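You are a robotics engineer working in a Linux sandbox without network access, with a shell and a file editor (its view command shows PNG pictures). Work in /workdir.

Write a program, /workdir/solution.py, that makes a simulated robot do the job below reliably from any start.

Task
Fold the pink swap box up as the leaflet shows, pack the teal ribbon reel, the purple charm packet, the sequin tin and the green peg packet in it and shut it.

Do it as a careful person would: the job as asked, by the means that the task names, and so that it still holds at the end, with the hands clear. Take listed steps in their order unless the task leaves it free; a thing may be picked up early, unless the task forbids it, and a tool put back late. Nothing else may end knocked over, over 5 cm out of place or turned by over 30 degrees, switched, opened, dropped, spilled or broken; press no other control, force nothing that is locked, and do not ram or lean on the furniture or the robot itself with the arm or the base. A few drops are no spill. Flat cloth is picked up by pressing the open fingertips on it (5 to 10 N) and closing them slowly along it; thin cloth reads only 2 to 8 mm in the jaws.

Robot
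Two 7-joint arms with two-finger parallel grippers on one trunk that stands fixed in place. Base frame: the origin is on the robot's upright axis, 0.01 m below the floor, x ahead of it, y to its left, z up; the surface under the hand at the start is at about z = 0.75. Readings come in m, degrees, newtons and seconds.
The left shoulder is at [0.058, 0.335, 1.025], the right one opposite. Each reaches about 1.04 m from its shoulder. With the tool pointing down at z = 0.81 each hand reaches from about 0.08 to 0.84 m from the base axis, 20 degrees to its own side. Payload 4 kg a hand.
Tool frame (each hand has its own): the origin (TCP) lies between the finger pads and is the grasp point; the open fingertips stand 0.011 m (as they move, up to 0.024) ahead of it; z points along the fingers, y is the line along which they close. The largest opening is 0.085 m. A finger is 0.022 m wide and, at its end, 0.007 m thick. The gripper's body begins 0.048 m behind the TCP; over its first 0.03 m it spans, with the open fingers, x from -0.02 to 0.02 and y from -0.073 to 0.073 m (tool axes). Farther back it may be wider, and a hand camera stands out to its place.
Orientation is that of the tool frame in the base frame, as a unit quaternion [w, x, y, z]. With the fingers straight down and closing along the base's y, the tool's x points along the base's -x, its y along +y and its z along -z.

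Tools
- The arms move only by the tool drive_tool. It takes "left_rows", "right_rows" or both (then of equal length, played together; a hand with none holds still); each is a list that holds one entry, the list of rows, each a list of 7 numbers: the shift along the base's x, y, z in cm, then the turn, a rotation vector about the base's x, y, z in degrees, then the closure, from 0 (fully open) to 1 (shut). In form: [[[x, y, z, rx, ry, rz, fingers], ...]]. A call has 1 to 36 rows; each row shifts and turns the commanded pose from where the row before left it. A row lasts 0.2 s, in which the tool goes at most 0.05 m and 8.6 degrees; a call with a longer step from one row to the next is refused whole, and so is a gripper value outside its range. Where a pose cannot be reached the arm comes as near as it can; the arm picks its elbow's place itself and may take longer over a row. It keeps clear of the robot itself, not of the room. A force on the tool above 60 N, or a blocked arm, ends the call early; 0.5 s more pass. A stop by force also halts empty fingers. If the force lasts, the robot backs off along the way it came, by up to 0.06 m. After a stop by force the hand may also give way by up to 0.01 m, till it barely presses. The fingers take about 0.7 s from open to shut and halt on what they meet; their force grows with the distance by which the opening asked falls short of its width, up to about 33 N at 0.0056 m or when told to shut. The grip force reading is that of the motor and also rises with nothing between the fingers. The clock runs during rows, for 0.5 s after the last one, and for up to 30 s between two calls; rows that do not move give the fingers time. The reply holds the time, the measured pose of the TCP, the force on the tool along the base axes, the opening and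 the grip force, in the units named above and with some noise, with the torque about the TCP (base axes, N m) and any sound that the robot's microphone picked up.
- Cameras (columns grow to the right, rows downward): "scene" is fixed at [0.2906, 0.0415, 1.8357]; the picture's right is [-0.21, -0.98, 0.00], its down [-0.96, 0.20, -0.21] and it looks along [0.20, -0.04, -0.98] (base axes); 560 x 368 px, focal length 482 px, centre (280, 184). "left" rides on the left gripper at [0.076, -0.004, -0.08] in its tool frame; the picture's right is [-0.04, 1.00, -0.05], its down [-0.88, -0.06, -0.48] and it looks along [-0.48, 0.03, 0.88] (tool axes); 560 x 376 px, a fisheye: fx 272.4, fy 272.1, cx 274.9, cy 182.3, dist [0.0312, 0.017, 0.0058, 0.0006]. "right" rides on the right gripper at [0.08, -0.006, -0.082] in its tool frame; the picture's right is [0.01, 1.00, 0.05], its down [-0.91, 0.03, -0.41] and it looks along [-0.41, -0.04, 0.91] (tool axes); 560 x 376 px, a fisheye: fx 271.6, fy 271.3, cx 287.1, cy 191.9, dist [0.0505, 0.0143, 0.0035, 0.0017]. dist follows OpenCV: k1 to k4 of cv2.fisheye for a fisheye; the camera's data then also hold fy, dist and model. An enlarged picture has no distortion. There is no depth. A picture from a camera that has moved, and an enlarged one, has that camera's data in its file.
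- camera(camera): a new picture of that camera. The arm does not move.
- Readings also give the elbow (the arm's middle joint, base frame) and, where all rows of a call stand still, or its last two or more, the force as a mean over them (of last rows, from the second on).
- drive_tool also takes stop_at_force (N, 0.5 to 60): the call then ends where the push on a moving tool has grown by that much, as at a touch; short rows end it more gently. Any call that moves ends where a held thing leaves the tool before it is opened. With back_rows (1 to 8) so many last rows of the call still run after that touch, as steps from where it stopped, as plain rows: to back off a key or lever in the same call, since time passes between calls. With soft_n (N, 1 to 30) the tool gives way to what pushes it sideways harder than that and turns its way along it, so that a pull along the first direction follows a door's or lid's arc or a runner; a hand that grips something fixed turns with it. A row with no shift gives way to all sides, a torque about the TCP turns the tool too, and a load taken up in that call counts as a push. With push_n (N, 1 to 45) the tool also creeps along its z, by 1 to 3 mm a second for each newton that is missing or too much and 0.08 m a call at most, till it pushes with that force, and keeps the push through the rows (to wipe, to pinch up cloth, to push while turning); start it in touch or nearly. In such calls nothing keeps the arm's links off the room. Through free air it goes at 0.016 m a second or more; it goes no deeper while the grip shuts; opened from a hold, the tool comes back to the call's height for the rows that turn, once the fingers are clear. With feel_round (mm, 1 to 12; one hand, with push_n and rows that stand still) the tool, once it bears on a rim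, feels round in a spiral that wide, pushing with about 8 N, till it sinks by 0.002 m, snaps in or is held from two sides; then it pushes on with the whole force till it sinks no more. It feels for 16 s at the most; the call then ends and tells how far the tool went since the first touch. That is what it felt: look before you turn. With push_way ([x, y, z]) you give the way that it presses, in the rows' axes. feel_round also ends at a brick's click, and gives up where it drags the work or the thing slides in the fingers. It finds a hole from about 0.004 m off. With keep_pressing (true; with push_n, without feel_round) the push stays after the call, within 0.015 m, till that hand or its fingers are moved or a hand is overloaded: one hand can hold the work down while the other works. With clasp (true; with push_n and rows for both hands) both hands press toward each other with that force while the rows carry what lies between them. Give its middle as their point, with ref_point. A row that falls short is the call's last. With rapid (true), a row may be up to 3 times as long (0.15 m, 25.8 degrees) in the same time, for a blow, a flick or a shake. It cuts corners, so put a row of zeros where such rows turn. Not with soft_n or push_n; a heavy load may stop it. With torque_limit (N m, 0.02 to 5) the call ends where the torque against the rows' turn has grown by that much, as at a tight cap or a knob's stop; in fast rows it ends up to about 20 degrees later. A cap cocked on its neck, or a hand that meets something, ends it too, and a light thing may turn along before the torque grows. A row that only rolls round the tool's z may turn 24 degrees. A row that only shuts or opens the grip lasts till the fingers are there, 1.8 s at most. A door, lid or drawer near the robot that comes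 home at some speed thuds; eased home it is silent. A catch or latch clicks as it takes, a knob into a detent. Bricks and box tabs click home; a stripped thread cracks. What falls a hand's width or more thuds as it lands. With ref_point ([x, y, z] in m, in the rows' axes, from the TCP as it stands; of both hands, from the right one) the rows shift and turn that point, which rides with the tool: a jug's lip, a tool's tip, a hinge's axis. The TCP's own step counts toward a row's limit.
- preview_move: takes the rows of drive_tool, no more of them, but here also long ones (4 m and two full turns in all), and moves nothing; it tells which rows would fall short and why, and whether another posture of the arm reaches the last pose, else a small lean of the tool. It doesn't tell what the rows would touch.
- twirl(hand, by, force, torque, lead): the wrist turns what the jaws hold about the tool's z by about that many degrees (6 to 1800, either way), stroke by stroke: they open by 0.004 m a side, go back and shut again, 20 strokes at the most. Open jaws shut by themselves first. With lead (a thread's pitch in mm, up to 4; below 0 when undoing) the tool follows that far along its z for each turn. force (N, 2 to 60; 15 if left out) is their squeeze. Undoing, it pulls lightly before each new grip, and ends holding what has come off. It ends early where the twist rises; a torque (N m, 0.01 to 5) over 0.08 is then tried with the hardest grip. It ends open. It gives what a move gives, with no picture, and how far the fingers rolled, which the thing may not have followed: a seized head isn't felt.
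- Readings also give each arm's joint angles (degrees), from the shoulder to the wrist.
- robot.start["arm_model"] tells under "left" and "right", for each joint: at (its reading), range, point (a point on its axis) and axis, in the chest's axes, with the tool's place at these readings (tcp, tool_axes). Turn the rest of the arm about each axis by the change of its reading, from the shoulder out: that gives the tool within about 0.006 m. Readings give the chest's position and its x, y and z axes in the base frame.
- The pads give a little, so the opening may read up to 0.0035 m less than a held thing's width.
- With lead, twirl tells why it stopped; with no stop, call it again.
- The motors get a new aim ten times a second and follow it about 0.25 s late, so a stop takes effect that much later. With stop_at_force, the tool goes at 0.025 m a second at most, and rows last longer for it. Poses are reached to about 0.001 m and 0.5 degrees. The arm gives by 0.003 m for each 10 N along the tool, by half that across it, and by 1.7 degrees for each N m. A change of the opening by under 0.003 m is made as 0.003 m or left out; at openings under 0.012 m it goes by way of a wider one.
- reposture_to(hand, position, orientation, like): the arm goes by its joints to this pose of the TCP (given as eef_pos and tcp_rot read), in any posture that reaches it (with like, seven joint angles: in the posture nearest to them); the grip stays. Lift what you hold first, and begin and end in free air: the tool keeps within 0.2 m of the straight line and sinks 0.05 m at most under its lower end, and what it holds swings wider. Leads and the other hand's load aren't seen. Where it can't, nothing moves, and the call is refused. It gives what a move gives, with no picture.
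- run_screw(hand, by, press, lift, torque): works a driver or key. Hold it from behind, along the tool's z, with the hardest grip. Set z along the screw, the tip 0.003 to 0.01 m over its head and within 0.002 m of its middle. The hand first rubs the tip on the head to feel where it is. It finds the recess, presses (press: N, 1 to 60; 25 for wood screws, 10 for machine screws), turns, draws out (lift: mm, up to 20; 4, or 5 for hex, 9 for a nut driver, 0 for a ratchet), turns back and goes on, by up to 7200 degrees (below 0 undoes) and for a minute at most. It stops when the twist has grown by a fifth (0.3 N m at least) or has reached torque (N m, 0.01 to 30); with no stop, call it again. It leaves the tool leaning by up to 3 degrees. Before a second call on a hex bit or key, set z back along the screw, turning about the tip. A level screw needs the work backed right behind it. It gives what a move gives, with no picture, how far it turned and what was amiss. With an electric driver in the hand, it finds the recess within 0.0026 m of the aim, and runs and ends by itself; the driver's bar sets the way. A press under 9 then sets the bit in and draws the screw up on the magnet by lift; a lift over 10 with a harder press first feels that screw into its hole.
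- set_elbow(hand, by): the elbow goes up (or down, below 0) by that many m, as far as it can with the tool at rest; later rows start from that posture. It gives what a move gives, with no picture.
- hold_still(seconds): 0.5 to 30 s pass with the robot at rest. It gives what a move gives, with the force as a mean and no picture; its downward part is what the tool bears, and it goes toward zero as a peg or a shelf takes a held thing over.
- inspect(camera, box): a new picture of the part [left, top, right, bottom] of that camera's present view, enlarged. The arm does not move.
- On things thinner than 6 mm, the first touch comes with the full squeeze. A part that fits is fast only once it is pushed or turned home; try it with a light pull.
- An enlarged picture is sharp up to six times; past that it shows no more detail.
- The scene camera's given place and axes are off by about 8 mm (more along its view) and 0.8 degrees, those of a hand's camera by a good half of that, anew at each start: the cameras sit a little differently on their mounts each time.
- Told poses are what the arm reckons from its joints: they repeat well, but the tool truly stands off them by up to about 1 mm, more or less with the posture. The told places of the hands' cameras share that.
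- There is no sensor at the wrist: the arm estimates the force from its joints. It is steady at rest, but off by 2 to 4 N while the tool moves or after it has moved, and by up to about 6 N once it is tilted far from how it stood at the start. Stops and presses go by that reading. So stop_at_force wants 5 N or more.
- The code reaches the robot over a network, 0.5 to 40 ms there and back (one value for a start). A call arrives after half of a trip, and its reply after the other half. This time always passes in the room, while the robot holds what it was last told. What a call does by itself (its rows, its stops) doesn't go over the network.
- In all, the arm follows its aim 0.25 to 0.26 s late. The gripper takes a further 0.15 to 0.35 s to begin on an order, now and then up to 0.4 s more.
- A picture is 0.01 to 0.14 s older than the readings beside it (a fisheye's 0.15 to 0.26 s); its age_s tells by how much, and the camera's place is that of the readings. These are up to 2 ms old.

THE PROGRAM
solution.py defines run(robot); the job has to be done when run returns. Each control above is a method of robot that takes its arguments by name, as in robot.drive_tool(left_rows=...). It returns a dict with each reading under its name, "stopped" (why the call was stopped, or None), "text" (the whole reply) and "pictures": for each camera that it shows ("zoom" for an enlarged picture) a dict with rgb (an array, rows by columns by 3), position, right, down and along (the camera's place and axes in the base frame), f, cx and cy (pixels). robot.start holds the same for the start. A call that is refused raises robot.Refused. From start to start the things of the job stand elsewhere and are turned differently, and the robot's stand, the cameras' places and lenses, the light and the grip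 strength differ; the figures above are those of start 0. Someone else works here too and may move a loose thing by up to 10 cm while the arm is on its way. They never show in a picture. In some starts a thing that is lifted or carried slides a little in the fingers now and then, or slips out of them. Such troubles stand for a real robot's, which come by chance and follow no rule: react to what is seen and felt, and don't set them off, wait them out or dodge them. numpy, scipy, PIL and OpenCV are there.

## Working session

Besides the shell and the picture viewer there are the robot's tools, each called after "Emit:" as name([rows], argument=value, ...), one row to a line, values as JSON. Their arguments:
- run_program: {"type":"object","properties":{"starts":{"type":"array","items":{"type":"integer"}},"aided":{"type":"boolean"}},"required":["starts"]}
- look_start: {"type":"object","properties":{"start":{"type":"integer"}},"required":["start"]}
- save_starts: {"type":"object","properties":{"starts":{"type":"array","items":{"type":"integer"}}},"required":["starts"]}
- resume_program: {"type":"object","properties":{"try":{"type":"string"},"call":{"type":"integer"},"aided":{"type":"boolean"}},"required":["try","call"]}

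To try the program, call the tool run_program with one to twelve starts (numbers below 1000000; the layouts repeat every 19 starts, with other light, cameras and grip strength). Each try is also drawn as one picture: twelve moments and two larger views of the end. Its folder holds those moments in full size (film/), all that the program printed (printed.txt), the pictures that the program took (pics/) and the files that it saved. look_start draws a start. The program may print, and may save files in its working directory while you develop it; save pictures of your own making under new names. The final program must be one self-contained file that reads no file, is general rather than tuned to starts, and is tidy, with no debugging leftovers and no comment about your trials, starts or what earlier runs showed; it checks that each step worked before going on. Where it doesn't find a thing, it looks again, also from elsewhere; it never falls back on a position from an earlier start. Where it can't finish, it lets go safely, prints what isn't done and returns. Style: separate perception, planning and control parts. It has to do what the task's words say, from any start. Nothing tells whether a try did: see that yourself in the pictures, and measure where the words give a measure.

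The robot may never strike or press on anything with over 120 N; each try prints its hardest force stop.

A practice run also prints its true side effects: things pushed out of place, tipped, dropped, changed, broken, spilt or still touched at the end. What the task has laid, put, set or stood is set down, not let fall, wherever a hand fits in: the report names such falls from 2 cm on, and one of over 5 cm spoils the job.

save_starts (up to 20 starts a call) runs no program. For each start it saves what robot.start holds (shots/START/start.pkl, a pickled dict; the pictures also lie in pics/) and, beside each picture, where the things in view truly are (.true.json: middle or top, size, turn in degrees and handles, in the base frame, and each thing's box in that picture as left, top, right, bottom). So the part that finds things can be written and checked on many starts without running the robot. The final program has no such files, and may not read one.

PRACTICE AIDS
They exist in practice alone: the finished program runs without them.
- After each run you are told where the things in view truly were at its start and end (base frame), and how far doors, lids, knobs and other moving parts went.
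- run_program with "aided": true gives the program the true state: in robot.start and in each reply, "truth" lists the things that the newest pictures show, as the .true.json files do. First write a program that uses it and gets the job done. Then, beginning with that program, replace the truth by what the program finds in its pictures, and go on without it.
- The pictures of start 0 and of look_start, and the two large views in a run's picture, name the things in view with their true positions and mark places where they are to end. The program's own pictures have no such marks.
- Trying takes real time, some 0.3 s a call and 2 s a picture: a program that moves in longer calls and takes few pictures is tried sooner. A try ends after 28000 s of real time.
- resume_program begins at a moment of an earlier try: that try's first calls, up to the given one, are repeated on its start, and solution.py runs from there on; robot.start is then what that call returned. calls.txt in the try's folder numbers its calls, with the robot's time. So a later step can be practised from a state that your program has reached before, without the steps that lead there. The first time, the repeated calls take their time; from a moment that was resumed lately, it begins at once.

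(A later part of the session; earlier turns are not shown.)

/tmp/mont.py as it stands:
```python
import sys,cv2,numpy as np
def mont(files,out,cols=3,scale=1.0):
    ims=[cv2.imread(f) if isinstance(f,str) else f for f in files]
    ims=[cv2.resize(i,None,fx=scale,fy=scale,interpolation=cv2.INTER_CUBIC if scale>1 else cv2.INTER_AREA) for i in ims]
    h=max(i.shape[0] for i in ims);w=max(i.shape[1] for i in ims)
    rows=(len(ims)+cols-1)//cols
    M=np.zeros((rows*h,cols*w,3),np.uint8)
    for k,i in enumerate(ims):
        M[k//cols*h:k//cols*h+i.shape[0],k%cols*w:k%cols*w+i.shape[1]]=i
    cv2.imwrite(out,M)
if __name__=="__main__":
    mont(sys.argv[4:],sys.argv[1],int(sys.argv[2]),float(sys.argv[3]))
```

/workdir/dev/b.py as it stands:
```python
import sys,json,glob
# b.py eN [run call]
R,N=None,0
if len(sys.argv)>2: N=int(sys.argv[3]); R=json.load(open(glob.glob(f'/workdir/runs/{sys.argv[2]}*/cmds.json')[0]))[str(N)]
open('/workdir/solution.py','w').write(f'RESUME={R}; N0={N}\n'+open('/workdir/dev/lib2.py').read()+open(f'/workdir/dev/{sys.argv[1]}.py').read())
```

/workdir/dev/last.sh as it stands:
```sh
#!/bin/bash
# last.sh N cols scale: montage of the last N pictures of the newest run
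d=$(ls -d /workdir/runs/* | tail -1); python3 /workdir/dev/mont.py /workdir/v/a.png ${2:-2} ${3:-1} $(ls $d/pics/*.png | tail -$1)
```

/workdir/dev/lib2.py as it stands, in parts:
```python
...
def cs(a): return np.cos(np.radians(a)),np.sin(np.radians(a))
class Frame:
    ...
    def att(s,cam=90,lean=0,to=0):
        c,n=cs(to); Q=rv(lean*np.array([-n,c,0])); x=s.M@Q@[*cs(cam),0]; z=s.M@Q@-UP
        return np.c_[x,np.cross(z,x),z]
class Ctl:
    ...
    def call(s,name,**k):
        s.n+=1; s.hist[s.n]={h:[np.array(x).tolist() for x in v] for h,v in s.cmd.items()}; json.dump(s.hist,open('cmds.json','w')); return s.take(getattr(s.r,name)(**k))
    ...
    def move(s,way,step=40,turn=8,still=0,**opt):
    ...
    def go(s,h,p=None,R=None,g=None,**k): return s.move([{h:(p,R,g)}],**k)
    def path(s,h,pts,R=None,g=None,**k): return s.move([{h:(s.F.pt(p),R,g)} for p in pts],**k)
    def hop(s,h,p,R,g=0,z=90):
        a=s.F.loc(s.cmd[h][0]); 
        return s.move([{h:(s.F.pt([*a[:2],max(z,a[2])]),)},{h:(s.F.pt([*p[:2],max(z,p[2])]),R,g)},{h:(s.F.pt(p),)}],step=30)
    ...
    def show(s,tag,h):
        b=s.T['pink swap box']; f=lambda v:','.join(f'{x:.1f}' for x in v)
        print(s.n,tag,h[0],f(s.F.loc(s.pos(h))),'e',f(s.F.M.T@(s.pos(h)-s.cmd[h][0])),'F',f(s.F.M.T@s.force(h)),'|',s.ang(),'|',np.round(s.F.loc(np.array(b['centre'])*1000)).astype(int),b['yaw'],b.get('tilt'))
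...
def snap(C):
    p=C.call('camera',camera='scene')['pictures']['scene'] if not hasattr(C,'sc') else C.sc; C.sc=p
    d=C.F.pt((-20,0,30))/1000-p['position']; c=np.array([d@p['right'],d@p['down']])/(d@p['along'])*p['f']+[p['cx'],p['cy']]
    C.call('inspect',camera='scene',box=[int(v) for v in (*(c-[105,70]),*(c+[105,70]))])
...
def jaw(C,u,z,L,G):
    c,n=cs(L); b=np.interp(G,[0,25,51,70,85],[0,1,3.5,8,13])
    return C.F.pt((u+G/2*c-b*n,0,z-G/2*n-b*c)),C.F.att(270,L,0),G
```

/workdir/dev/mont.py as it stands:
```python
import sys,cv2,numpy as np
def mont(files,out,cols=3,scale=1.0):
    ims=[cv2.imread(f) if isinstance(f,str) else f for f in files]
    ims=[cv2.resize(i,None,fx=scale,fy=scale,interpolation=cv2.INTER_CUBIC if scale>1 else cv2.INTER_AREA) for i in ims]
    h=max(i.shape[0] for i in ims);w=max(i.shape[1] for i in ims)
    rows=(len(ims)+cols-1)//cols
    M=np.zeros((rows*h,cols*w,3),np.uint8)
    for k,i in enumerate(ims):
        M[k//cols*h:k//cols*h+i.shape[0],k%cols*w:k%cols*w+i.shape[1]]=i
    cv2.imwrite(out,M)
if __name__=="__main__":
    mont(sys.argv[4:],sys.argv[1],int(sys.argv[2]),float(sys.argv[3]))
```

Emit:
run_program(starts=[0], aided=true)

```text
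start 0: the program ran to its end; ended at 189 s after 61 calls; force stops 0; side effects: swap box is still touched; swap box front is still touched; swap box inner is still touched; picture: runs/025_start0/film.png
truly, at the start (base frame, m): pink swap box middle [0.48, 0.058, 0.751], turned -176.0 degrees; teal ribbon reel middle [0.595, 0.382, 0.759], turned 146.0 degrees; pink swap box inside top [0.48, 0.057, 0.753], turned -176.0 degrees; purple charm packet middle [0.643, -0.376, 0.759], turned -118.0 degrees; sequin tin middle [0.426, 0.412, 0.76], turned 52.0 degrees; green peg packet middle [0.497, -0.311, 0.758], turned 176.0 degrees; pink swap box wall top middle [0.471, 0.196, 0.751], turned to -0.0 degrees (shut 90.0, open 0.0); pink swap box inner wall middle [0.47, 0.223, 0.751], turned to 0.0 degrees (shut 90.0, open 0.0); pink swap box front wall middle [0.473, 0.169, 0.751], turned to -0.0 degrees (shut 90.0, open 0.0); pink swap box left front ear middle [0.578, 0.177, 0.751], turned to -0.0 degrees (shut 90.0, open 0.0); pink swap box right front ear middle [0.368, 0.164, 0.751], turned to -0.0 degrees (shut 90.0, open 0.0); pink swap box right lid wing middle [0.398, -0.167, 0.751], turned to 0.0 degrees (shut 90.0, open 0.0); pink swap box lid middle [0.493, -0.158, 0.751], turned to 0.0 degrees (shut 90.0, open 0.0); pink swap box left side middle [0.585, 0.065, 0.751], turned to 0.0 degrees (shut 90.0, open 0.0); pink swap box lid flap middle [0.5, -0.258, 0.751], turned to 0.0 degrees (shut 90.0, open 0.0); pink swap box right back ear middle [0.382, -0.058, 0.751], turned to 0.0 degrees (shut 90.0, open 0.0)
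truly, at the end (base frame, m): pink swap box middle [0.483, 0.058, 0.751], turned -176.0 degrees; teal ribbon reel middle [0.595, 0.382, 0.759], turned 146.0 degrees; pink swap box inside top [0.483, 0.056, 0.753], turned -176.0 degrees; purple charm packet middle [0.643, -0.376, 0.759], turned -118.0 degrees; sequin tin middle [0.426, 0.412, 0.76], turned 52.0 degrees; green peg packet middle [0.497, -0.311, 0.758], turned 176.0 degrees; pink swap box wall top middle [0.477, 0.143, 0.803], turned to 21.0 degrees (shut 90.0, open 0.0); pink swap box inner wall middle [0.478, 0.127, 0.788], turned to 119.2 degrees (shut 90.0, open 0.0); pink swap box front wall middle [0.477, 0.144, 0.776], turned to 89.7 degrees (shut 90.0, open 0.0); pink swap box right front ear middle [0.422, 0.137, 0.778], turned to 89.6 degrees (shut 90.0, open 0.0); pink swap box left front ear middle [0.531, 0.145, 0.778], turned to 89.6 degrees (shut 90.0, open 0.0); pink swap box right back ear middle [0.433, -0.033, 0.778], turned to 82.9 degrees (shut 90.0, open 0.0); pink swap box back wall middle [0.492, -0.053, 0.751], turned to 0.0 degrees (shut 90.0, open 0.0); pink swap box left back ear middle [0.548, -0.027, 0.778], turned to 77.5 degrees (shut 90.0, open 0.0); pink swap box left side middle [0.567, 0.064, 0.775], turned to 84.8 degrees (shut 90.0, open 0.0); pink swap box right side middle [0.4, 0.051, 0.775], turned to 84.9 degrees (shut 90.0, open 0.0)
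truly, parts that move: pink swap box wall top turns from 90 (shut) to 0 (open) degrees: -0 at the start, -0 to 21 on the way, 21 at the end; pink swap box inner wall turns from 90 (shut) to 0 (open) degrees: 0 at the start, 0 to 119.2 on the way, 119.2 at the end; pink swap box front wall turns from 90 (shut) to 0 (open) degrees: -0 at the start, -0.1 to 90.7 on the way, 89.7 at the end; pink swap box left front ear turns from 90 (shut) to 0 (open) degrees: -0 at the start, -30.5 to 149.9 on the way, 89.6 at the end; pink swap box right front ear turns from 90 (shut) to 0 (open) degrees: -0 at the start, -68.4 to 149.2 on the way, 89.6 at the end; pink swap box right lid wing turns from 90 (shut) to 0 (open) degrees: 0 at the start, 0 to 0 on the way, 0 at the end; pink swap box lid turns from 90 (shut) to 0 (open) degrees: 0 at the start, 0 to 0 on the way, -0 at the end; pink swap box left side turns from 90 (shut) to 0 (open) degrees: 0 at the start, 0 to 147.3 on the way, 84.8 at the end
.5 e -0.8,-0.1,0.5 F -0.2,-1.0,-0.8 | lbear=78 lside=83 | [ 3 -1  1] -176.0 0
30 pin r -25.1,-1.2,3.6 e 2.7,-3.0,15.6 F 0.1,-0.5,25.6 | rfear=-38 | [4 1 1] -175.0 0
32 ear over l 62.5,52.5,15.4 e 0.5,0.1,0.4 F 1.1,-0.9,-2.8 | rfear=149 rside=88 | [3 0 1] -176.0 0
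33 ear rest l 115.9,63.5,15.7 e 0.1,-0.3,0.7 F -0.0,-0.4,-0.1 | rfear=80 | [3 0 1] -176.0 0
35 ear over l 62.6,-51.9,15.6 e 0.5,0.6,0.6 F 1.0,0.4,-0.1 | lfear=150 lside=84 | [3 0 1] -176.0 0
36 ear rest l 116.0,-63.7,15.4 e 0.3,0.2,0.4 F 0.4,-0.0,-1.2 | lfear=80 lside=83 | [3 0 1] -176.0 0
37 end l 200.3,0.9,100.4 e 0.3,0.9,0.4 F -0.2,0.6,-2.7 |  | [3 0 1] -176.0 0
41 edge l 192.8,-0.4,0.1 e 12.8,-0.4,3.5 F 22.3,2.6,11.6 |  | [ 1 -1  1] -176.0 0
42 lifted l 152.7,-0.9,44.8 e 2.9,-0.9,8.3 F 6.9,1.7,15.4 | iwall=78 wtop=2 | [-1 -1  1] -176.0 0
43 off l 203.0,0.8,4.5 e -0.0,0.8,-0.1 F -0.6,-1.1,-1.6 | iwall=37 | [-1 -1  1] -176.0 0
45 under l 172.2,0.4,7.8 e 0.2,0.4,-0.0 F 0.6,0.2,-0.5 | fwall=2 iwall=38 wtop=1 | [-1 -1  1] -176.0 0
46 up l 156.4,0.6,30.2 e 0.3,0.6,0.5 F 0.5,1.7,-2.1 | fwall=12 iwall=51 wtop=5 | [-1 -1  1] -176.0 0
47 up l 119.9,0.3,63.4 e 0.7,0.3,0.2 F 1.5,1.0,-2.1 | fwall=42 iwall=61 rfear=82 rside=86 wtop=8 | [-1 -1  1] -176.0 0
48 up l 75.0,0.2,69.3 e -0.0,0.2,1.4 F 3.5,0.2,3.0 | fwall=79 iwall=63 lfear=87 lside=82 rfear=88 rside=85 | [-1 -1  1] -176.0 0
49 rest l 160.1,1.1,54.7 e 0.1,1.1,-0.3 F -1.1,-1.0,-2.1 | fwall=36 iwall=37 lfear=80 rfear=80 wtop=1 | [-1 -1  1] -176.0 0
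50 tuck l 174.1,0.9,53.3 e -0.5,0.9,0.2 F 1.6,0.6,-1.5 |  | [-1 -1  1] -175.0 0
51 tuck l 125.1,0.5,57.8 e 0.5,0.5,0.7 F 3.5,1.1,2.1 | fwall=59 iwall=53 lfear=82 lside=81 rfear=84 rside=84 wtop=5 | [-1 -1  1] -175.0 0
52 tuck l 100.1,1.5,59.3 e 0.5,1.5,0.1 F 2.2,0.3,3.0 | fwall=79 iwall=56 lfear=87 rfear=88 wtop=7 | [-1 -1  1] -175.0 0
53 tuck l 84.1,1.3,56.5 e 0.7,1.3,1.1 F 2.6,1.2,0.2 | fwall=91 iwall=61 lfear=91 rfear=91 wtop=9 | [-1 -1  1] -175.0 0
54 tuck l 75.0,1.0,48.4 e -1.0,1.0,2.6 F 0.4,3.0,4.4 | iwall=82 lfear=92 rfear=92 wtop=14 | [ 0 -1  1] -175.0 0
55 tuck l 72.1,1.3,39.4 e -1.7,1.3,7.7 F 0.1,4.6,13.4 | fwall=90 iwall=108 lfear=90 lside=82 rfear=90 wtop=12 | [ 0 -1  1] -175.0 0
57 tuck l 73.0,0.9,37.7 e -4.0,0.9,13.8 F -1.7,6.2,25.1 | iwall=114 lside=83 | [ 0 -1  1] -175.0 0
58 tuck l 73.8,1.2,36.5 e -6.7,1.2,19.2 F -2.5,6.9,35.4 | iwall=118 lside=84 wtop=15 | [ 0 -1  1] -176.0 0
59 tuck l 74.1,0.9,34.0 e -8.4,0.9,20.4 F -4.0,9.5,37.7 | iwall=119 lside=85 rside=85 wtop=21 | [ 0 -1  1] -176.0 0
```

```bash
cd /workdir && dev/last.sh 4 2 1; head -14 $(ls -d runs/*|tail -1)/printed.txt
```

```text
5 pin l 15.6,-0.1,5.0 e -3.8,-2.3,17.0 F 0.5,-0.1,35.1 |  | [0 0 1] -176.0 0
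7 edge r -27.4,-137.9,0.7 e -2.4,-9.9,4.1 F 0.5,-16.3,0.3 |  | [0 2 1] -177.0 0
8 lifted r -28.0,-125.3,32.6 e -3.0,-9.0,5.6 F -0.5,-11.9,3.7 | lside=42 | [0 3 1] -177.0 0
9 off r -26.1,-151.4,5.3 e -1.1,-0.4,0.7 F 0.2,-1.2,0.9 | lside=16 | [0 3 1] -177.0 0
11 over r -25.1,-58.7,22.5 e -0.1,-2.5,11.2 F -2.0,-0.1,14.4 | lbear=-30 lfear=-30 lside=147 | [0 3 1] -177.0 0
12 rest r -26.8,-110.9,34.3 e -1.8,0.4,0.2 F 0.5,-0.1,1.2 | lbear=-14 lfear=-14 lside=88 | [0 3 1] -177.0 0
14 edge r -25.7,141.5,0.4 e -0.7,13.5,3.8 F -2.2,19.7,11.7 |  | [1 1 1] -177.0 0
15 lifted r -27.5,129.2,27.3 e -2.5,13.0,0.3 F -3.2,18.0,6.2 | rside=34 | [ 1 -3  1] -176.0 0
16 off r -25.7,151.3,4.7 e -0.7,0.3,0.1 F 0.4,-0.4,0.5 | rside=11 | [ 1 -3  1] -176.0 0
18 over r -24.5,55.0,16.5 e 0.5,-1.3,5.2 F -0.4,1.6,9.2 | rbear=-68 rfear=-68 rside=158 | [ 1 -3  1] -176.0 0
19 rest r -25.7,111.4,34.4 e -0.7,0.2,0.3 F 0.6,-0.7,-0.1 | rbear=-39 rfear=-38 rside=94 | [ 1 -3  1] -176.0 0
21 ear over r -60.1,54.1,15.9 e -0.8,-0.4,0.9 F -1.3,-1.2,-0.0 | rbear=155 rside=88 | [ 3 -1  1] -176.0 0
22 ear rest r -116.5,63.6,15.5 e -0.8,-0.2,0.5 F 0.3,-0.4,-0.9 | rbear=83 rside=87 | [ 3 -1  1] -176.0 0
24 ear over r -60.0,-54.5,15.7 e -0.8,-0.0,0.7 F -0.7,0.2,-0.5 | lbear=145 lside=84 | [ 3 -1  1] -176.0 0
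```

View /workdir/v/a.png

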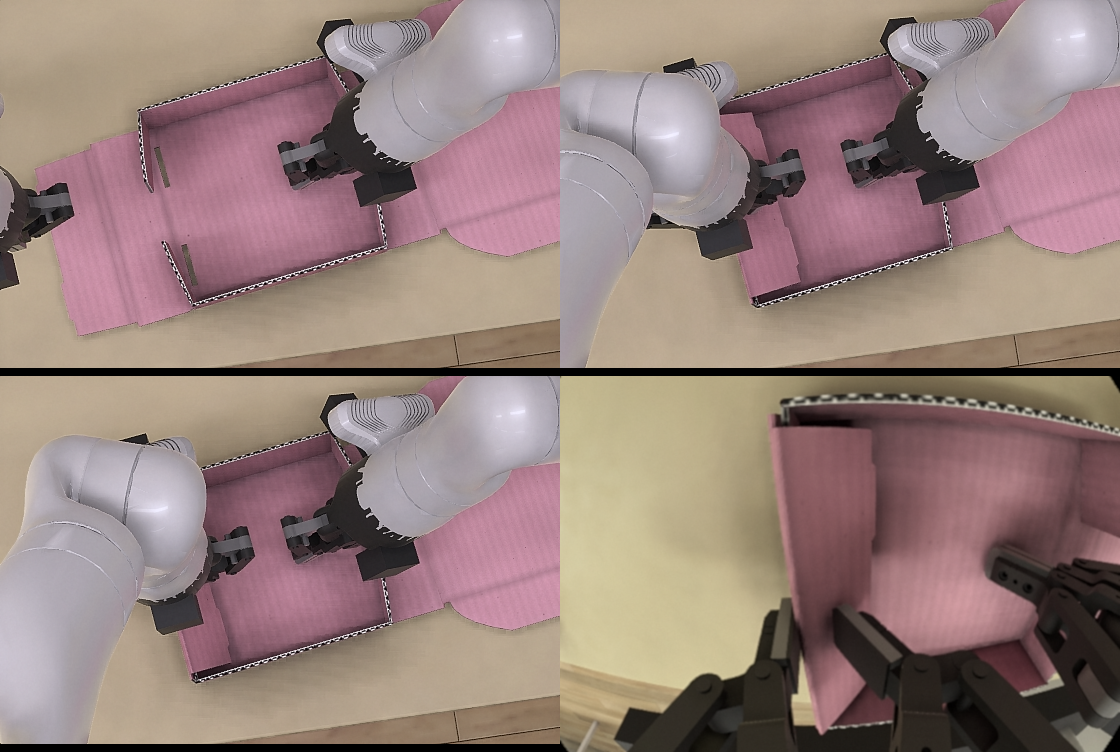

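```bash
cd /workdir
cat > dev/e9.py <<'E'
def scoop(C,u,z,L,G):
    c,n=cs(L); return jaw(C,u-G*c,z+G*n,L,G)
def run(robot):
    C=Ctl(robot); F=C.F=Frame([482,60,749.7],93.9); A,B=F.A,F.B; h=A
    arc=lambda r,a,dz=0: (137+6.5+r*cs(a)[0],0,1.6+r*cs(a)[1]+dz)
    C.hop(h,arc(55,0,8),F.att(270,3,0),z=40)
    C.path(h,[arc(55,0,-3),arc(49.5,0,-3),arc(37,0,-4)],step=3,still=1); C.show('edge',h)
    C.path(h,[arc(37+a/13,a,-1) for a in range(0,61,4)],step=4); C.show('lifted',h)
    C.path(h,[arc(58,50),arc(65,25)],step=8); C.show('off',h)
    L,G=42,36
    C.move([{h:scoop(C,200,14,L,G)}]); C.move([{h:scoop(C,192,5,L,G)},{h:scoop(C,172,5,L,G)}],step=5); C.show('under',h)
    P=lambda r,a:{h:scoop(C,85.5+r*cs(a)[0],1.6+r*cs(a)[1],L,G)}
    C.move([P(np.interp(a,[3,50],[86,72]),a) for a in range(5,51,5)],step=8); C.show('up',h)
    C.move([P(72,a) for a in range(55,96,5)],step=8,still=5); C.show('up',h)
    C.move([P(72,a) for a in (80,65,50)]+[P(110,35)],step=12); C.show('rest',h)
    C.path(h,[(185,0,50)],R=F.att(270,15,0),g=0,still=2)
    for p in [[(140,0,46),(115,0,60),(95,0,65)],[(80,0,63)],[(75,0,57)],[(72,0,52)],[(64,0,50)],[(63,0,43)],[(63,0,37)],[(66,0,53),(77,0,55)],[(77,0,42)],[(77,0,33)]]:
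        C.path(h,p,R=F.att(270,15 if p[0][0]>78 else 0,0),step=5); C.show('top',h)
    snap(C); C.call('camera',camera=A)
    C.path(h,[(77,0,58),(95,0,66),(115,0,62),(160,0,55)],step=10); C.show('rest',h)
E
python3 dev/b.py e9 025 37
```

```text
(no output)
```

Emit:
resume_program(try="025_start0", call=37, aided=true)

```text
start 0: the program ran to its end; ended at 192 s after 24 calls; force stops 0; side effects: swap box is still touched; picture: runs/026_start0/film.png
truly, at the start (base frame, m): pink swap box middle [0.48, 0.058, 0.751], turned -176.0 degrees; teal ribbon reel middle [0.595, 0.382, 0.759], turned 146.0 degrees; pink swap box inside top [0.48, 0.057, 0.753], turned -176.0 degrees; purple charm packet middle [0.643, -0.376, 0.759], turned -118.0 degrees; sequin tin middle [0.426, 0.412, 0.76], turned 52.0 degrees; green peg packet middle [0.497, -0.311, 0.758], turned 176.0 degrees; pink swap box wall top middle [0.471, 0.196, 0.751], turned to -0.0 degrees (shut 90.0, open 0.0); pink swap box inner wall middle [0.47, 0.223, 0.751], turned to 0.0 degrees (shut 90.0, open 0.0); pink swap box front wall middle [0.473, 0.169, 0.751], turned to -0.0 degrees (shut 90.0, open 0.0); pink swap box left front ear middle [0.578, 0.177, 0.751], turned to -0.0 degrees (shut 90.0, open 0.0); pink swap box right front ear middle [0.368, 0.164, 0.751], turned to -0.0 degrees (shut 90.0, open 0.0); pink swap box right lid wing middle [0.398, -0.167, 0.751], turned to 0.0 degrees (shut 90.0, open 0.0); pink swap box lid middle [0.493, -0.158, 0.751], turned to 0.0 degrees (shut 90.0, open 0.0); pink swap box left side middle [0.585, 0.065, 0.751], turned to 0.0 degrees (shut 90.0, open 0.0); pink swap box lid flap middle [0.5, -0.258, 0.751], turned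 to 0.0 degrees (shut 90.0, open 0.0); pink swap box right back ear middle [0.382, -0.058, 0.751], turned to 0.0 degrees (shut 90.0, open 0.0)
truly, at the end (base frame, m): pink swap box middle [0.483, 0.06, 0.751], turned -175.0 degrees; teal ribbon reel middle [0.595, 0.382, 0.759], turned 146.0 degrees; pink swap box inside top [0.483, 0.058, 0.753], turned -175.0 degrees; purple charm packet middle [0.643, -0.376, 0.759], turned -118.0 degrees; sequin tin middle [0.426, 0.412, 0.76], turned 52.0 degrees; green peg packet middle [0.497, -0.311, 0.758], turned 176.0 degrees; pink swap box wall top middle [0.473, 0.175, 0.793], turned to 44.8 degrees (shut 90.0, open 0.0); pink swap box inner wall middle [0.474, 0.163, 0.817], turned to 22.7 degrees (shut 90.0, open 0.0); pink swap box right back ear middle [0.435, -0.031, 0.776], turned to 83.0 degrees (shut 90.0, open 0.0); pink swap box left back ear middle [0.545, -0.025, 0.776], turned to 77.6 degrees (shut 90.0, open 0.0); pink swap box back wall middle [0.491, -0.051, 0.751], turned to 0.0 degrees (shut 90.0, open 0.0); pink swap box front wall middle [0.475, 0.161, 0.77], turned to 51.7 degrees (shut 90.0, open 0.0); pink swap box left side middle [0.565, 0.066, 0.776], turned to 88.2 degrees (shut 90.0, open 0.0); pink swap box right side middle [0.401, 0.053, 0.776], turned to 89.6 degrees (shut 90.0, open 0.0); pink swap box left front ear middle [0.529, 0.149, 0.776], turned to 85.9 degrees (shut 90.0, open 0.0); pink swap box right front ear middle [0.424, 0.14, 0.776], turned to 87.0 degrees (shut 90.0, open 0.0)
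truly, parts that move: pink swap box wall top turns from 90 (shut) to 0 (open) degrees: -0 at the start, -0 to 90.3 on the way, 44.8 at the end; pink swap box inner wall turns from 90 (shut) to 0 (open) degrees: 0 at the start, 0 to 46.2 on the way, 22.7 at the end; pink swap box front wall turns from 90 (shut) to 0 (open) degrees: -0 at the start, -0 to 92.7 on the way, 51.7 at the end; pink swap box left front ear turns from 90 (shut) to 0 (open) degrees: -0 at the start, -30.5 to 149.9 on the way, 85.9 at the end; pink swap box right front ear turns from 90 (shut) to 0 (open) degrees: -0 at the start, -68.4 to 149.2 on the way, 87 at the end; pink swap box right lid wing turns from 90 (shut) to 0 (open) degrees: 0 at the start, 0 to 0 on the way, 0 at the end; pink swap box lid turns from 90 (shut) to 0 (open) degrees: 0 at the start, 0 to 0 on the way, -0 at the end; pink swap box left side turns from 90 (shut) to 0 (open) degrees: 0 at the start, 0 to 147.3 on the way, 88.2 at the end
39 edge l 191.5,-0.7,0.0 e 11.0,-0.7,2.4 F 20.0,0.8,9.0 | lbear=78 lfear=80 lside=83 rbear=83 rfear=80 rside=88 | [0 0 1] -176.0 0
40 lifted l 170.0,-0.5,39.7 e 5.6,-0.5,3.1 F 9.8,0.5,5.4 | iwall=42 wtop=14 | [0 0 1] -176.0 0
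41 off l 203.1,0.9,29.2 e 0.7,0.9,0.2 F 1.7,0.4,-0.7 | iwall=16 wtop=1 | [0 0 1] -176.0 0
43 under l 158.0,0.2,16.0 e 0.8,0.2,0.5 F 3.6,0.1,-1.9 | iwall=18 wtop=3 | [0 0 1] -176.0 0
44 up l 119.0,0.2,68.2 e 2.0,0.2,0.9 F 6.7,-0.6,1.5 | fwall=27 iwall=46 wtop=17 | [0 0 1] -176.0 0
45 up l 64.0,-0.3,85.9 e -0.5,-0.3,2.1 F 1.2,-0.4,2.9 | fwall=78 iwall=41 lfear=87 lside=82 rfear=88 rside=85 wtop=15 | [0 0 1] -175.0 0
46 rest l 160.7,0.6,75.7 e -0.2,0.6,0.5 F 2.1,0.4,-1.3 | fwall=37 iwall=22 lfear=80 rfear=80 wtop=6 | [0 0 1] -175.0 0
48 top l 94.1,-0.3,65.3 e -0.9,-0.3,0.3 F 2.7,1.0,-1.0 | fwall=83 iwall=24 lfear=88 lside=81 rfear=88 rside=84 wtop=7 | [ 0 -1  1] -175.0 0
49 top l 82.1,-0.2,63.6 e 2.1,-0.2,0.6 F 4.6,-0.3,-0.7 | fwall=91 iwall=29 lfear=92 rfear=93 wtop=11 | [ 0 -1  1] -175.0 0
50 top l 76.2,-0.3,60.6 e 1.2,-0.3,3.6 F 4.2,0.0,5.0 | fwall=92 iwall=42 lfear=105 rfear=112 rside=83 wtop=21 | [ 0 -1  1] -175.0 0
51 top l 73.3,-0.4,56.8 e 1.3,-0.4,4.8 F 4.1,1.0,6.4 | iwall=43 rfear=113 wtop=38 | [ 0 -1  1] -175.0 0
52 top l 67.2,-1.2,55.7 e 3.2,-1.2,5.7 F 7.9,1.0,9.7 | fwall=93 iwall=40 lfear=107 rfear=118 wtop=45 | [ 0 -1  1] -175.0 0
53 top l 67.2,-1.3,55.0 e 4.2,-1.3,12.0 F 12.1,4.8,21.5 | lside=82 wtop=47 | [ 0 -1  1] -175.0 0
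54 top l 67.1,-1.2,54.4 e 4.1,-1.2,17.4 F 14.3,7.7,33.5 | rfear=117 wtop=48 | [ 0 -1  1] -175.0 0
55 top l 74.6,-0.9,58.1 e -2.4,-0.9,3.1 F 0.5,-0.6,2.5 | fwall=84 iwall=39 lfear=88 rfear=89 rside=84 wtop=47 | [ 0 -1  1] -175.0 0
56 top l 72.5,-0.7,50.5 e -4.5,-0.7,8.5 F -2.0,1.3,13.4 | iwall=43 lfear=89 lside=86 rside=86 wtop=68 | [ 0 -1  1] -175.0 0
57 top l 70.5,-0.9,44.3 e -6.5,-0.9,11.3 F -4.5,4.6,17.8 | fwall=87 iwall=44 lside=90 rside=90 wtop=90 | [ 0 -1  1] -175.0 0
61 rest l 159.3,0.1,55.7 e -0.7,0.1,0.7 F 0.4,0.2,-1.6 | fwall=52 iwall=23 lfear=86 lside=88 rfear=87 wtop=45 | [ 0 -1  1] -175.0 0
```

```bash
cd /workdir && dev/last.sh 2 2 1
```

```text
(no output)
```

View /workdir/v/a.png

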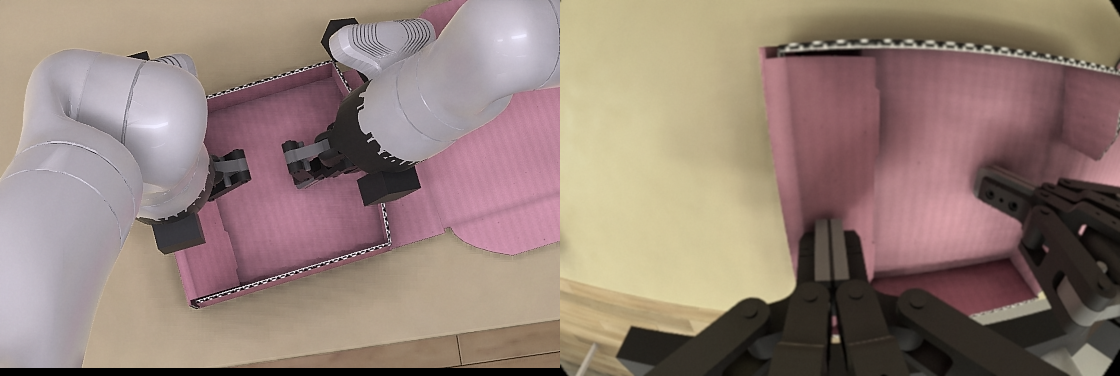

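```bash
cd /workdir
cp dev/e9.py dev/e9_front_ok.py; tail -2 runs/026_start0/calls.txt; cat > dev/e10.py <<'E'
def run(robot):
    C=Ctl(robot); F=C.F=Frame([483,59,749.7],94.4); A,B=F.A,F.B; h=A
    for w in [(140,64,25,34),(100,62,25,34),(75,56,20,34),(60,48,15,34),(57,35,5,34),(62,24,0,28),(69,17,0,20),(74,14,0,14),(77,14,0,11),(80,14,0,7)]:
        C.go(A,*jaw(C,*w),step=6,still=2); C.show('tuck %.1f %.0f'%(C.last[A+'_finger_gap']*1000,C.last[A+'_grasp_force']),A)
        if w[3] in(28,14): C.call('camera',camera=A)
    snap(C); C.call('camera',camera=A)
E
python3 dev/b.py e10 026 61
```

```text
60 188.6 s camera
61 191.7 s drive_tool
```

Emit:
resume_program(try="026_start0", call=61, aided=true)

```text
start 0: the program ran to its end; ended at 207 s after 15 calls; force stops 0; side effects: swap box is still touched; swap box front is still touched; swap box inner is still touched; picture: runs/027_start0/film.png
truly, at the start (base frame, m): pink swap box middle [0.48, 0.058, 0.751], turned -176.0 degrees; teal ribbon reel middle [0.595, 0.382, 0.759], turned 146.0 degrees; pink swap box inside top [0.48, 0.057, 0.753], turned -176.0 degrees; purple charm packet middle [0.643, -0.376, 0.759], turned -118.0 degrees; sequin tin middle [0.426, 0.412, 0.76], turned 52.0 degrees; green peg packet middle [0.497, -0.311, 0.758], turned 176.0 degrees; pink swap box wall top middle [0.471, 0.196, 0.751], turned to -0.0 degrees (shut 90.0, open 0.0); pink swap box inner wall middle [0.47, 0.223, 0.751], turned to 0.0 degrees (shut 90.0, open 0.0); pink swap box front wall middle [0.473, 0.169, 0.751], turned to -0.0 degrees (shut 90.0, open 0.0); pink swap box left front ear middle [0.578, 0.177, 0.751], turned to -0.0 degrees (shut 90.0, open 0.0); pink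 swap box right front ear middle [0.368, 0.164, 0.751], turned to -0.0 degrees (shut 90.0, open 0.0); pink swap box right lid wing middle [0.398, -0.167, 0.751], turned to 0.0 degrees (shut 90.0, open 0.0); pink swap box lid middle [0.493, -0.158, 0.751], turned to 0.0 degrees (shut 90.0, open 0.0); pink swap box left side middle [0.585, 0.065, 0.751], turned to 0.0 degrees (shut 90.0, open 0.0); pink swap box lid flap middle [0.5, -0.258, 0.751], turned to 0.0 degrees (shut 90.0, open 0.0); pink swap box right back ear middle [0.382, -0.058, 0.751], turned to 0.0 degrees (shut 90.0, open 0.0)
truly, at the end (base frame, m): pink swap box middle [0.483, 0.06, 0.751], turned -175.0 degrees; teal ribbon reel middle [0.595, 0.382, 0.759], turned 146.0 degrees; pink swap box inside top [0.483, 0.058, 0.753], turned -175.0 degrees; purple charm packet middle [0.643, -0.376, 0.759], turned -118.0 degrees; sequin tin middle [0.426, 0.412, 0.76], turned 52.0 degrees; green peg packet middle [0.497, -0.311, 0.758], turned 176.0 degrees; pink swap box wall top middle [0.476, 0.143, 0.799], turned to 97.8 degrees (shut 90.0, open 0.0); pink swap box inner wall middle [0.477, 0.13, 0.777], turned to 59.2 degrees (shut 90.0, open 0.0); pink swap box front wall middle [0.476, 0.146, 0.776], turned to 89.9 degrees (shut 90.0, open 0.0); pink swap box left front ear middle [0.528, 0.147, 0.775], turned to 89.6 degrees (shut 90.0, open 0.0); pink swap box right back ear middle [0.435, -0.031, 0.775], turned to 83.0 degrees (shut 90.0, open 0.0); pink swap box left back ear middle [0.545, -0.025, 0.775], turned to 77.6 degrees (shut 90.0, open 0.0); pink swap box back wall middle [0.492, -0.051, 0.751], turned to 0.0 degrees (shut 90.0, open 0.0); pink swap box left side middle [0.564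, 0.066, 0.776], turned to 90.3 degrees (shut 90.0, open 0.0); pink swap box right side middle [0.402, 0.053, 0.776], turned to 90.0 degrees (shut 90.0, open 0.0); pink swap box lid middle [0.5, -0.156, 0.751], turned to -0.0 degrees (shut 90.0, open 0.0)
truly, parts that move: pink swap box wall top turns from 90 (shut) to 0 (open) degrees: -0 at the start, -0 to 98.1 on the way, 97.8 at the end; pink swap box inner wall turns from 90 (shut) to 0 (open) degrees: 0 at the start, 0 to 59.2 on the way, 59.2 at the end; pink swap box front wall turns from 90 (shut) to 0 (open) degrees: -0 at the start, -0 to 92.7 on the way, 89.9 at the end; pink swap box left front ear turns from 90 (shut) to 0 (open) degrees: -0 at the start, -0 to 107.4 on the way, 89.6 at the end; pink swap box right front ear turns from 90 (shut) to 0 (open) degrees: -0 at the start, -0 to 118.3 on the way, 89.6 at the end; pink swap box right lid wing turns from 90 (shut) to 0 (open) degrees: 0 at the start, 0 to 0 on the way, 0 at the end; pink swap box lid turns from 90 (shut) to 0 (open) degrees: 0 at the start, 0 to 0 on the way, -0 at the end; pink swap box left side turns from 90 (shut) to 0 (open) degrees: 0 at the start, 0 to 90.3 on the way, 90.3 at the end
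62 tuck 33.9 0 l 154.4,0.1,55.1 e -0.2,0.1,-0.0 F 0.3,0.6,-1.5 | fwall=52 iwall=23 lbear=78 lfear=86 lside=88 rbear=83 rfear=87 rside=90 wtop=45 | [1 0 1] -175.0 0
63 tuck 33.9 1 l 114.4,0.3,53.2 e -0.2,0.3,0.1 F 0.3,1.0,-1.0 | fwall=60 iwall=24 rfear=88 wtop=55 | [1 0 1] -175.0 0
64 tuck 33.9 0 l 90.1,0.7,49.6 e -0.2,0.7,1.2 F 2.1,0.3,0.9 | fwall=81 iwall=27 lfear=89 lside=87 rfear=89 wtop=63 | [1 0 1] -175.0 0
65 tuck 34.5 0 l 75.5,0.1,43.2 e -0.4,0.1,1.4 F 2.2,1.3,2.5 | fwall=90 iwall=29 lfear=93 lside=88 rfear=90 wtop=72 | [1 0 1] -175.0 0
66 tuck 34.8 1 l 73.0,-0.1,33.7 e -0.8,-0.1,2.0 F 1.6,0.1,1.4 | iwall=35 lfear=92 lside=89 wtop=89 | [1 0 1] -175.0 0
67 tuck 28.4 3 l 75.3,-0.2,28.1 e -0.7,-0.2,5.4 F 0.2,-0.5,8.2 | iwall=48 lfear=91 lside=90 wtop=98 | [1 0 1] -175.0 0
69 tuck 23.5 12 l 77.5,-0.4,26.7 e -1.5,-0.4,10.5 F 1.8,3.8,19.2 | iwall=58 lfear=90 | [1 0 1] -175.0 0
70 tuck 18.3 20 l 79.1,-0.2,27.4 e -1.9,-0.2,14.0 F 3.3,5.4,25.9 |  | [1 0 1] -175.0 0
72 tuck 18.3 33 l 79.2,-0.2,27.4 e -3.3,-0.2,13.8 F 0.8,5.7,26.0 |  | [1 0 1] -175.0 0
73 tuck 18.0 32 l 79.5,-0.3,27.4 e -4.0,-0.3,13.7 F -0.9,4.5,25.3 | iwall=59 | [1 0 1] -175.0 0
```

```bash
cd /workdir && cat > dev/e10.py <<'E'
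def run(robot):
    C=Ctl(robot); F=C.F=Frame([483,59.6,749.7],94.5); A,B=F.A,F.B; h=A
    C.move([{h:jaw(C,*w)} for w in [(140,64,25,34),(100,62,25,34),(75,56,20,34),(60,48,15,34),(57,37,5,34)]],step=6)
    for w in [(63,35,0,27),(69,35,0,20),(74,35,0,15),(78,35,0,11),(80,35,0,7),(80,30,0,7),(80,24,0,7),(80,33,0,7),(75,33,0,17),(70,33,0,27)]:
        C.go(A,*jaw(C,*w),step=6,still=2); C.show('tuck %.1f %.0f'%(C.last[A+'_finger_gap']*1000,C.last[A+'_grasp_force']),A)
        if w[3] in(20,11): C.call('camera',camera=A)
    snap(C); C.call('camera',camera=A)
E
python3 dev/b.py e10 026 61
```

```text
(no output)
```

Emit:
resume_program(try="026_start0", call=61, aided=true)

```text
start 0: the program ran to its end; ended at 211 s after 16 calls; force stops 0; side effects: swap box is still touched; swap box inner is still touched; picture: runs/028_start0/film.png
truly, at the start (base frame, m): pink swap box middle [0.48, 0.058, 0.751], turned -176.0 degrees; teal ribbon reel middle [0.595, 0.382, 0.759], turned 146.0 degrees; pink swap box inside top [0.48, 0.057, 0.753], turned -176.0 degrees; purple charm packet middle [0.643, -0.376, 0.759], turned -118.0 degrees; sequin tin middle [0.426, 0.412, 0.76], turned 52.0 degrees; green peg packet middle [0.497, -0.311, 0.758], turned 176.0 degrees; pink swap box wall top middle [0.471, 0.196, 0.751], turned to -0.0 degrees (shut 90.0, open 0.0); pink swap box inner wall middle [0.47, 0.223, 0.751], turned to 0.0 degrees (shut 90.0, open 0.0); pink swap box front wall middle [0.473, 0.169, 0.751], turned to -0.0 degrees (shut 90.0, open 0.0); pink swap box left front ear middle [0.578, 0.177, 0.751], turned to -0.0 degrees (shut 90.0, open 0.0); pink swap box right front ear middle [0.368, 0.164, 0.751], turned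 to -0.0 degrees (shut 90.0, open 0.0); pink swap box right lid wing middle [0.398, -0.167, 0.751], turned to 0.0 degrees (shut 90.0, open 0.0); pink swap box lid middle [0.493, -0.158, 0.751], turned to 0.0 degrees (shut 90.0, open 0.0); pink swap box left side middle [0.585, 0.065, 0.751], turned to 0.0 degrees (shut 90.0, open 0.0); pink swap box lid flap middle [0.5, -0.258, 0.751], turned to 0.0 degrees (shut 90.0, open 0.0); pink swap box right back ear middle [0.382, -0.058, 0.751], turned to 0.0 degrees (shut 90.0, open 0.0)
truly, at the end (base frame, m): pink swap box middle [0.483, 0.06, 0.751], turned -175.0 degrees; teal ribbon reel middle [0.595, 0.382, 0.759], turned 146.0 degrees; pink swap box inside top [0.483, 0.058, 0.753], turned -175.0 degrees; purple charm packet middle [0.643, -0.376, 0.759], turned -118.0 degrees; sequin tin middle [0.426, 0.412, 0.76], turned 52.0 degrees; green peg packet middle [0.497, -0.311, 0.758], turned 176.0 degrees; pink swap box wall top middle [0.476, 0.144, 0.799], turned to 90.8 degrees (shut 90.0, open 0.0); pink swap box inner wall middle [0.477, 0.127, 0.781], turned to 53.3 degrees (shut 90.0, open 0.0); pink swap box front wall middle [0.476, 0.147, 0.776], turned to 88.0 degrees (shut 90.0, open 0.0); pink swap box left front ear middle [0.528, 0.147, 0.775], turned to 89.5 degrees (shut 90.0, open 0.0); pink swap box right back ear middle [0.435, -0.031, 0.775], turned to 83.0 degrees (shut 90.0, open 0.0); pink swap box left back ear middle [0.545, -0.024, 0.775], turned to 77.6 degrees (shut 90.0, open 0.0); pink swap box back wall middle [0.492, -0.05, 0.751], turned to 0.0 degrees (shut 90.0, open 0.0); pink swap box left side middle [0.564, 0.066, 0.776], turned to 89.9 degrees (shut 90.0, open 0.0);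 pink swap box right side middle [0.401, 0.053, 0.776], turned to 90.0 degrees (shut 90.0, open 0.0); pink swap box lid middle [0.5, -0.156, 0.751], turned to -0.0 degrees (shut 90.0, open 0.0)
truly, parts that move: pink swap box wall top turns from 90 (shut) to 0 (open) degrees: -0 at the start, -0 to 96.9 on the way, 90.8 at the end; pink swap box inner wall turns from 90 (shut) to 0 (open) degrees: 0 at the start, 0 to 67.3 on the way, 53.3 at the end; pink swap box front wall turns from 90 (shut) to 0 (open) degrees: -0 at the start, -0 to 90.5 on the way, 88 at the end; pink swap box left front ear turns from 90 (shut) to 0 (open) degrees: -0 at the start, -0 to 93.1 on the way, 89.5 at the end; pink swap box right front ear turns from 90 (shut) to 0 (open) degrees: -0 at the start, -0 to -0 on the way, -0 at the end; pink swap box right lid wing turns from 90 (shut) to 0 (open) degrees: 0 at the start, 0 to 0 on the way, 0 at the end; pink swap box lid turns from 90 (shut) to 0 (open) degrees: 0 at the start, 0 to 0 on the way, -0 at the end; pink swap box left side turns from 90 (shut) to 0 (open) degrees: 0 at the start, 0 to 90 on the way, 89.9 at the end
63 tuck 26.7 0 l 76.0,-0.2,36.4 e -0.5,-0.2,2.6 F 1.9,0.1,3.2 | fwall=90 iwall=38 lbear=78 lfear=93 lside=89 rbear=83 rside=90 wtop=90 | [0 0 1] -175.0 0
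64 tuck 22.3 9 l 78.5,-0.2,36.4 e -0.5,-0.2,2.2 F 0.2,1.3,2.8 | fwall=88 iwall=42 lfear=90 lside=90 wtop=94 | [0 0 1] -175.0 0
66 tuck 16.8 7 l 80.4,-0.1,37.0 e -1.1,-0.1,2.6 F 0.8,-0.5,2.0 | fwall=89 iwall=51 wtop=97 | [0 0 1] -175.0 0
67 tuck 13.9 12 l 81.9,0.1,36.9 e -1.6,0.1,2.3 F -0.8,-0.3,0.9 | iwall=66 wtop=94 | [0 0 1] -175.0 0
69 tuck 13.6 33 l 82.0,0.1,36.9 e -1.5,0.1,2.2 F -1.6,-1.2,1.6 | iwall=67 wtop=93 | [0 0 1] -175.0 0
70 tuck 13.6 33 l 82.0,0.1,36.9 e -1.5,0.1,7.2 F -0.2,1.1,11.9 |  | [0 0 1] -175.0 0
71 tuck 13.6 32 l 82.0,0.1,36.7 e -1.5,0.1,13.0 F 1.8,4.5,23.9 |  | [0 0 1] -175.0 0
72 tuck 13.6 33 l 82.0,0.0,36.7 e -1.5,0.0,4.0 F -1.1,-0.3,5.8 |  | [0 0 1] -175.0 0
73 tuck 17.1 2 l 80.6,0.3,34.6 e -2.9,0.3,2.3 F -3.2,-0.4,0.4 | fwall=88 iwall=59 wtop=92 | [0 0 1] -175.0 0
74 tuck 27.5 0 l 82.8,0.5,33.9 e -0.7,0.5,2.1 F -0.0,-1.7,1.6 | iwall=53 wtop=91 | [0 0 1] -175.0 0
```

```bash
cd /workdir && dev/last.sh 4 2 1
```

```text
(no output)
```

View /workdir/v/a.png

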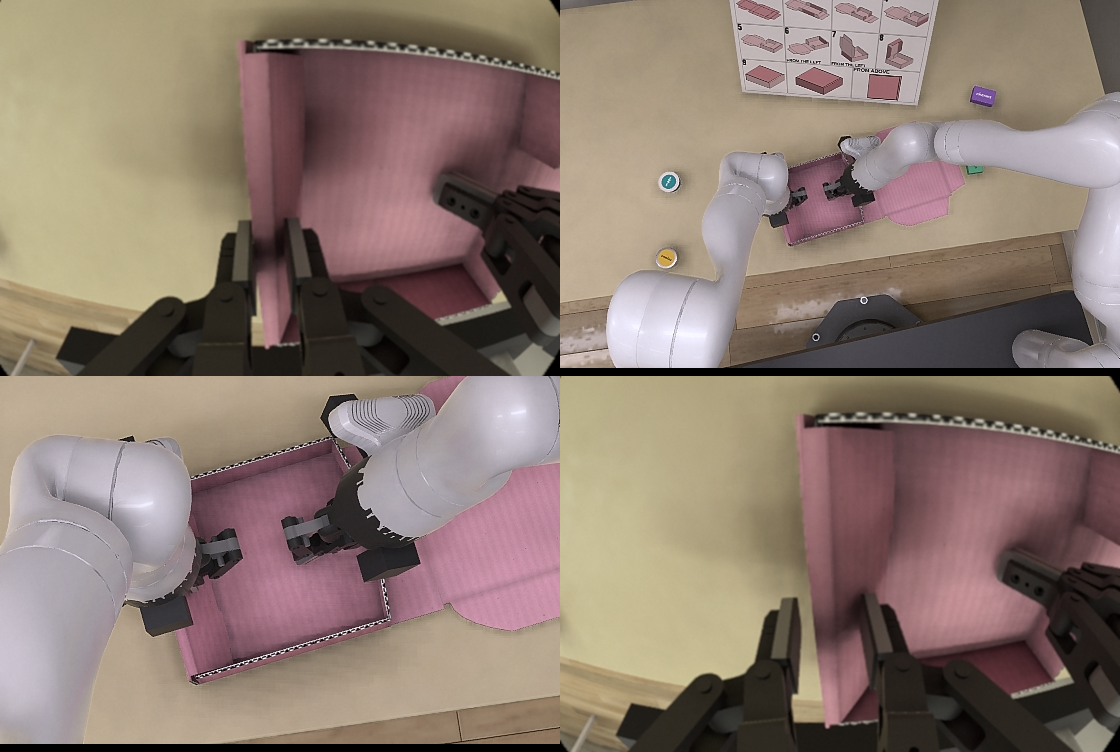

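```bash
cd /workdir && cat > dev/e10.py <<'E'
def run(robot):
    C=Ctl(robot); F=C.F=Frame([483,59.6,749.7],94.5); A,B=F.A,F.B; h=A
    C.move([{h:jaw(C,*w)} for w in [(140,66,25,42),(100,68,25,42),(70,64,20,42),(53,50,15,42),(48,33,5,42)]],step=6); C.show('t',A)
    for w in [(53,24,0,36),(60,19,0,29),(66,17,0,23),(71,18,0,18),(75,20,0,14),(78,21,0,11),(80,21,0,7),(80,11,0,7),(80,17,0,7),(75,17,0,17),(70,17,0,27)]:
        C.go(A,*jaw(C,*w),step=6,still=2); C.show('tuck %.1f %.0f'%(C.last[A+'_finger_gap']*1000,C.last[A+'_grasp_force']),A)
        if w[3] in(11,): C.call('camera',camera=A)
    C.call('camera',camera=A)
E
python3 dev/b.py e10 026 61
```

```text
(no output)
```

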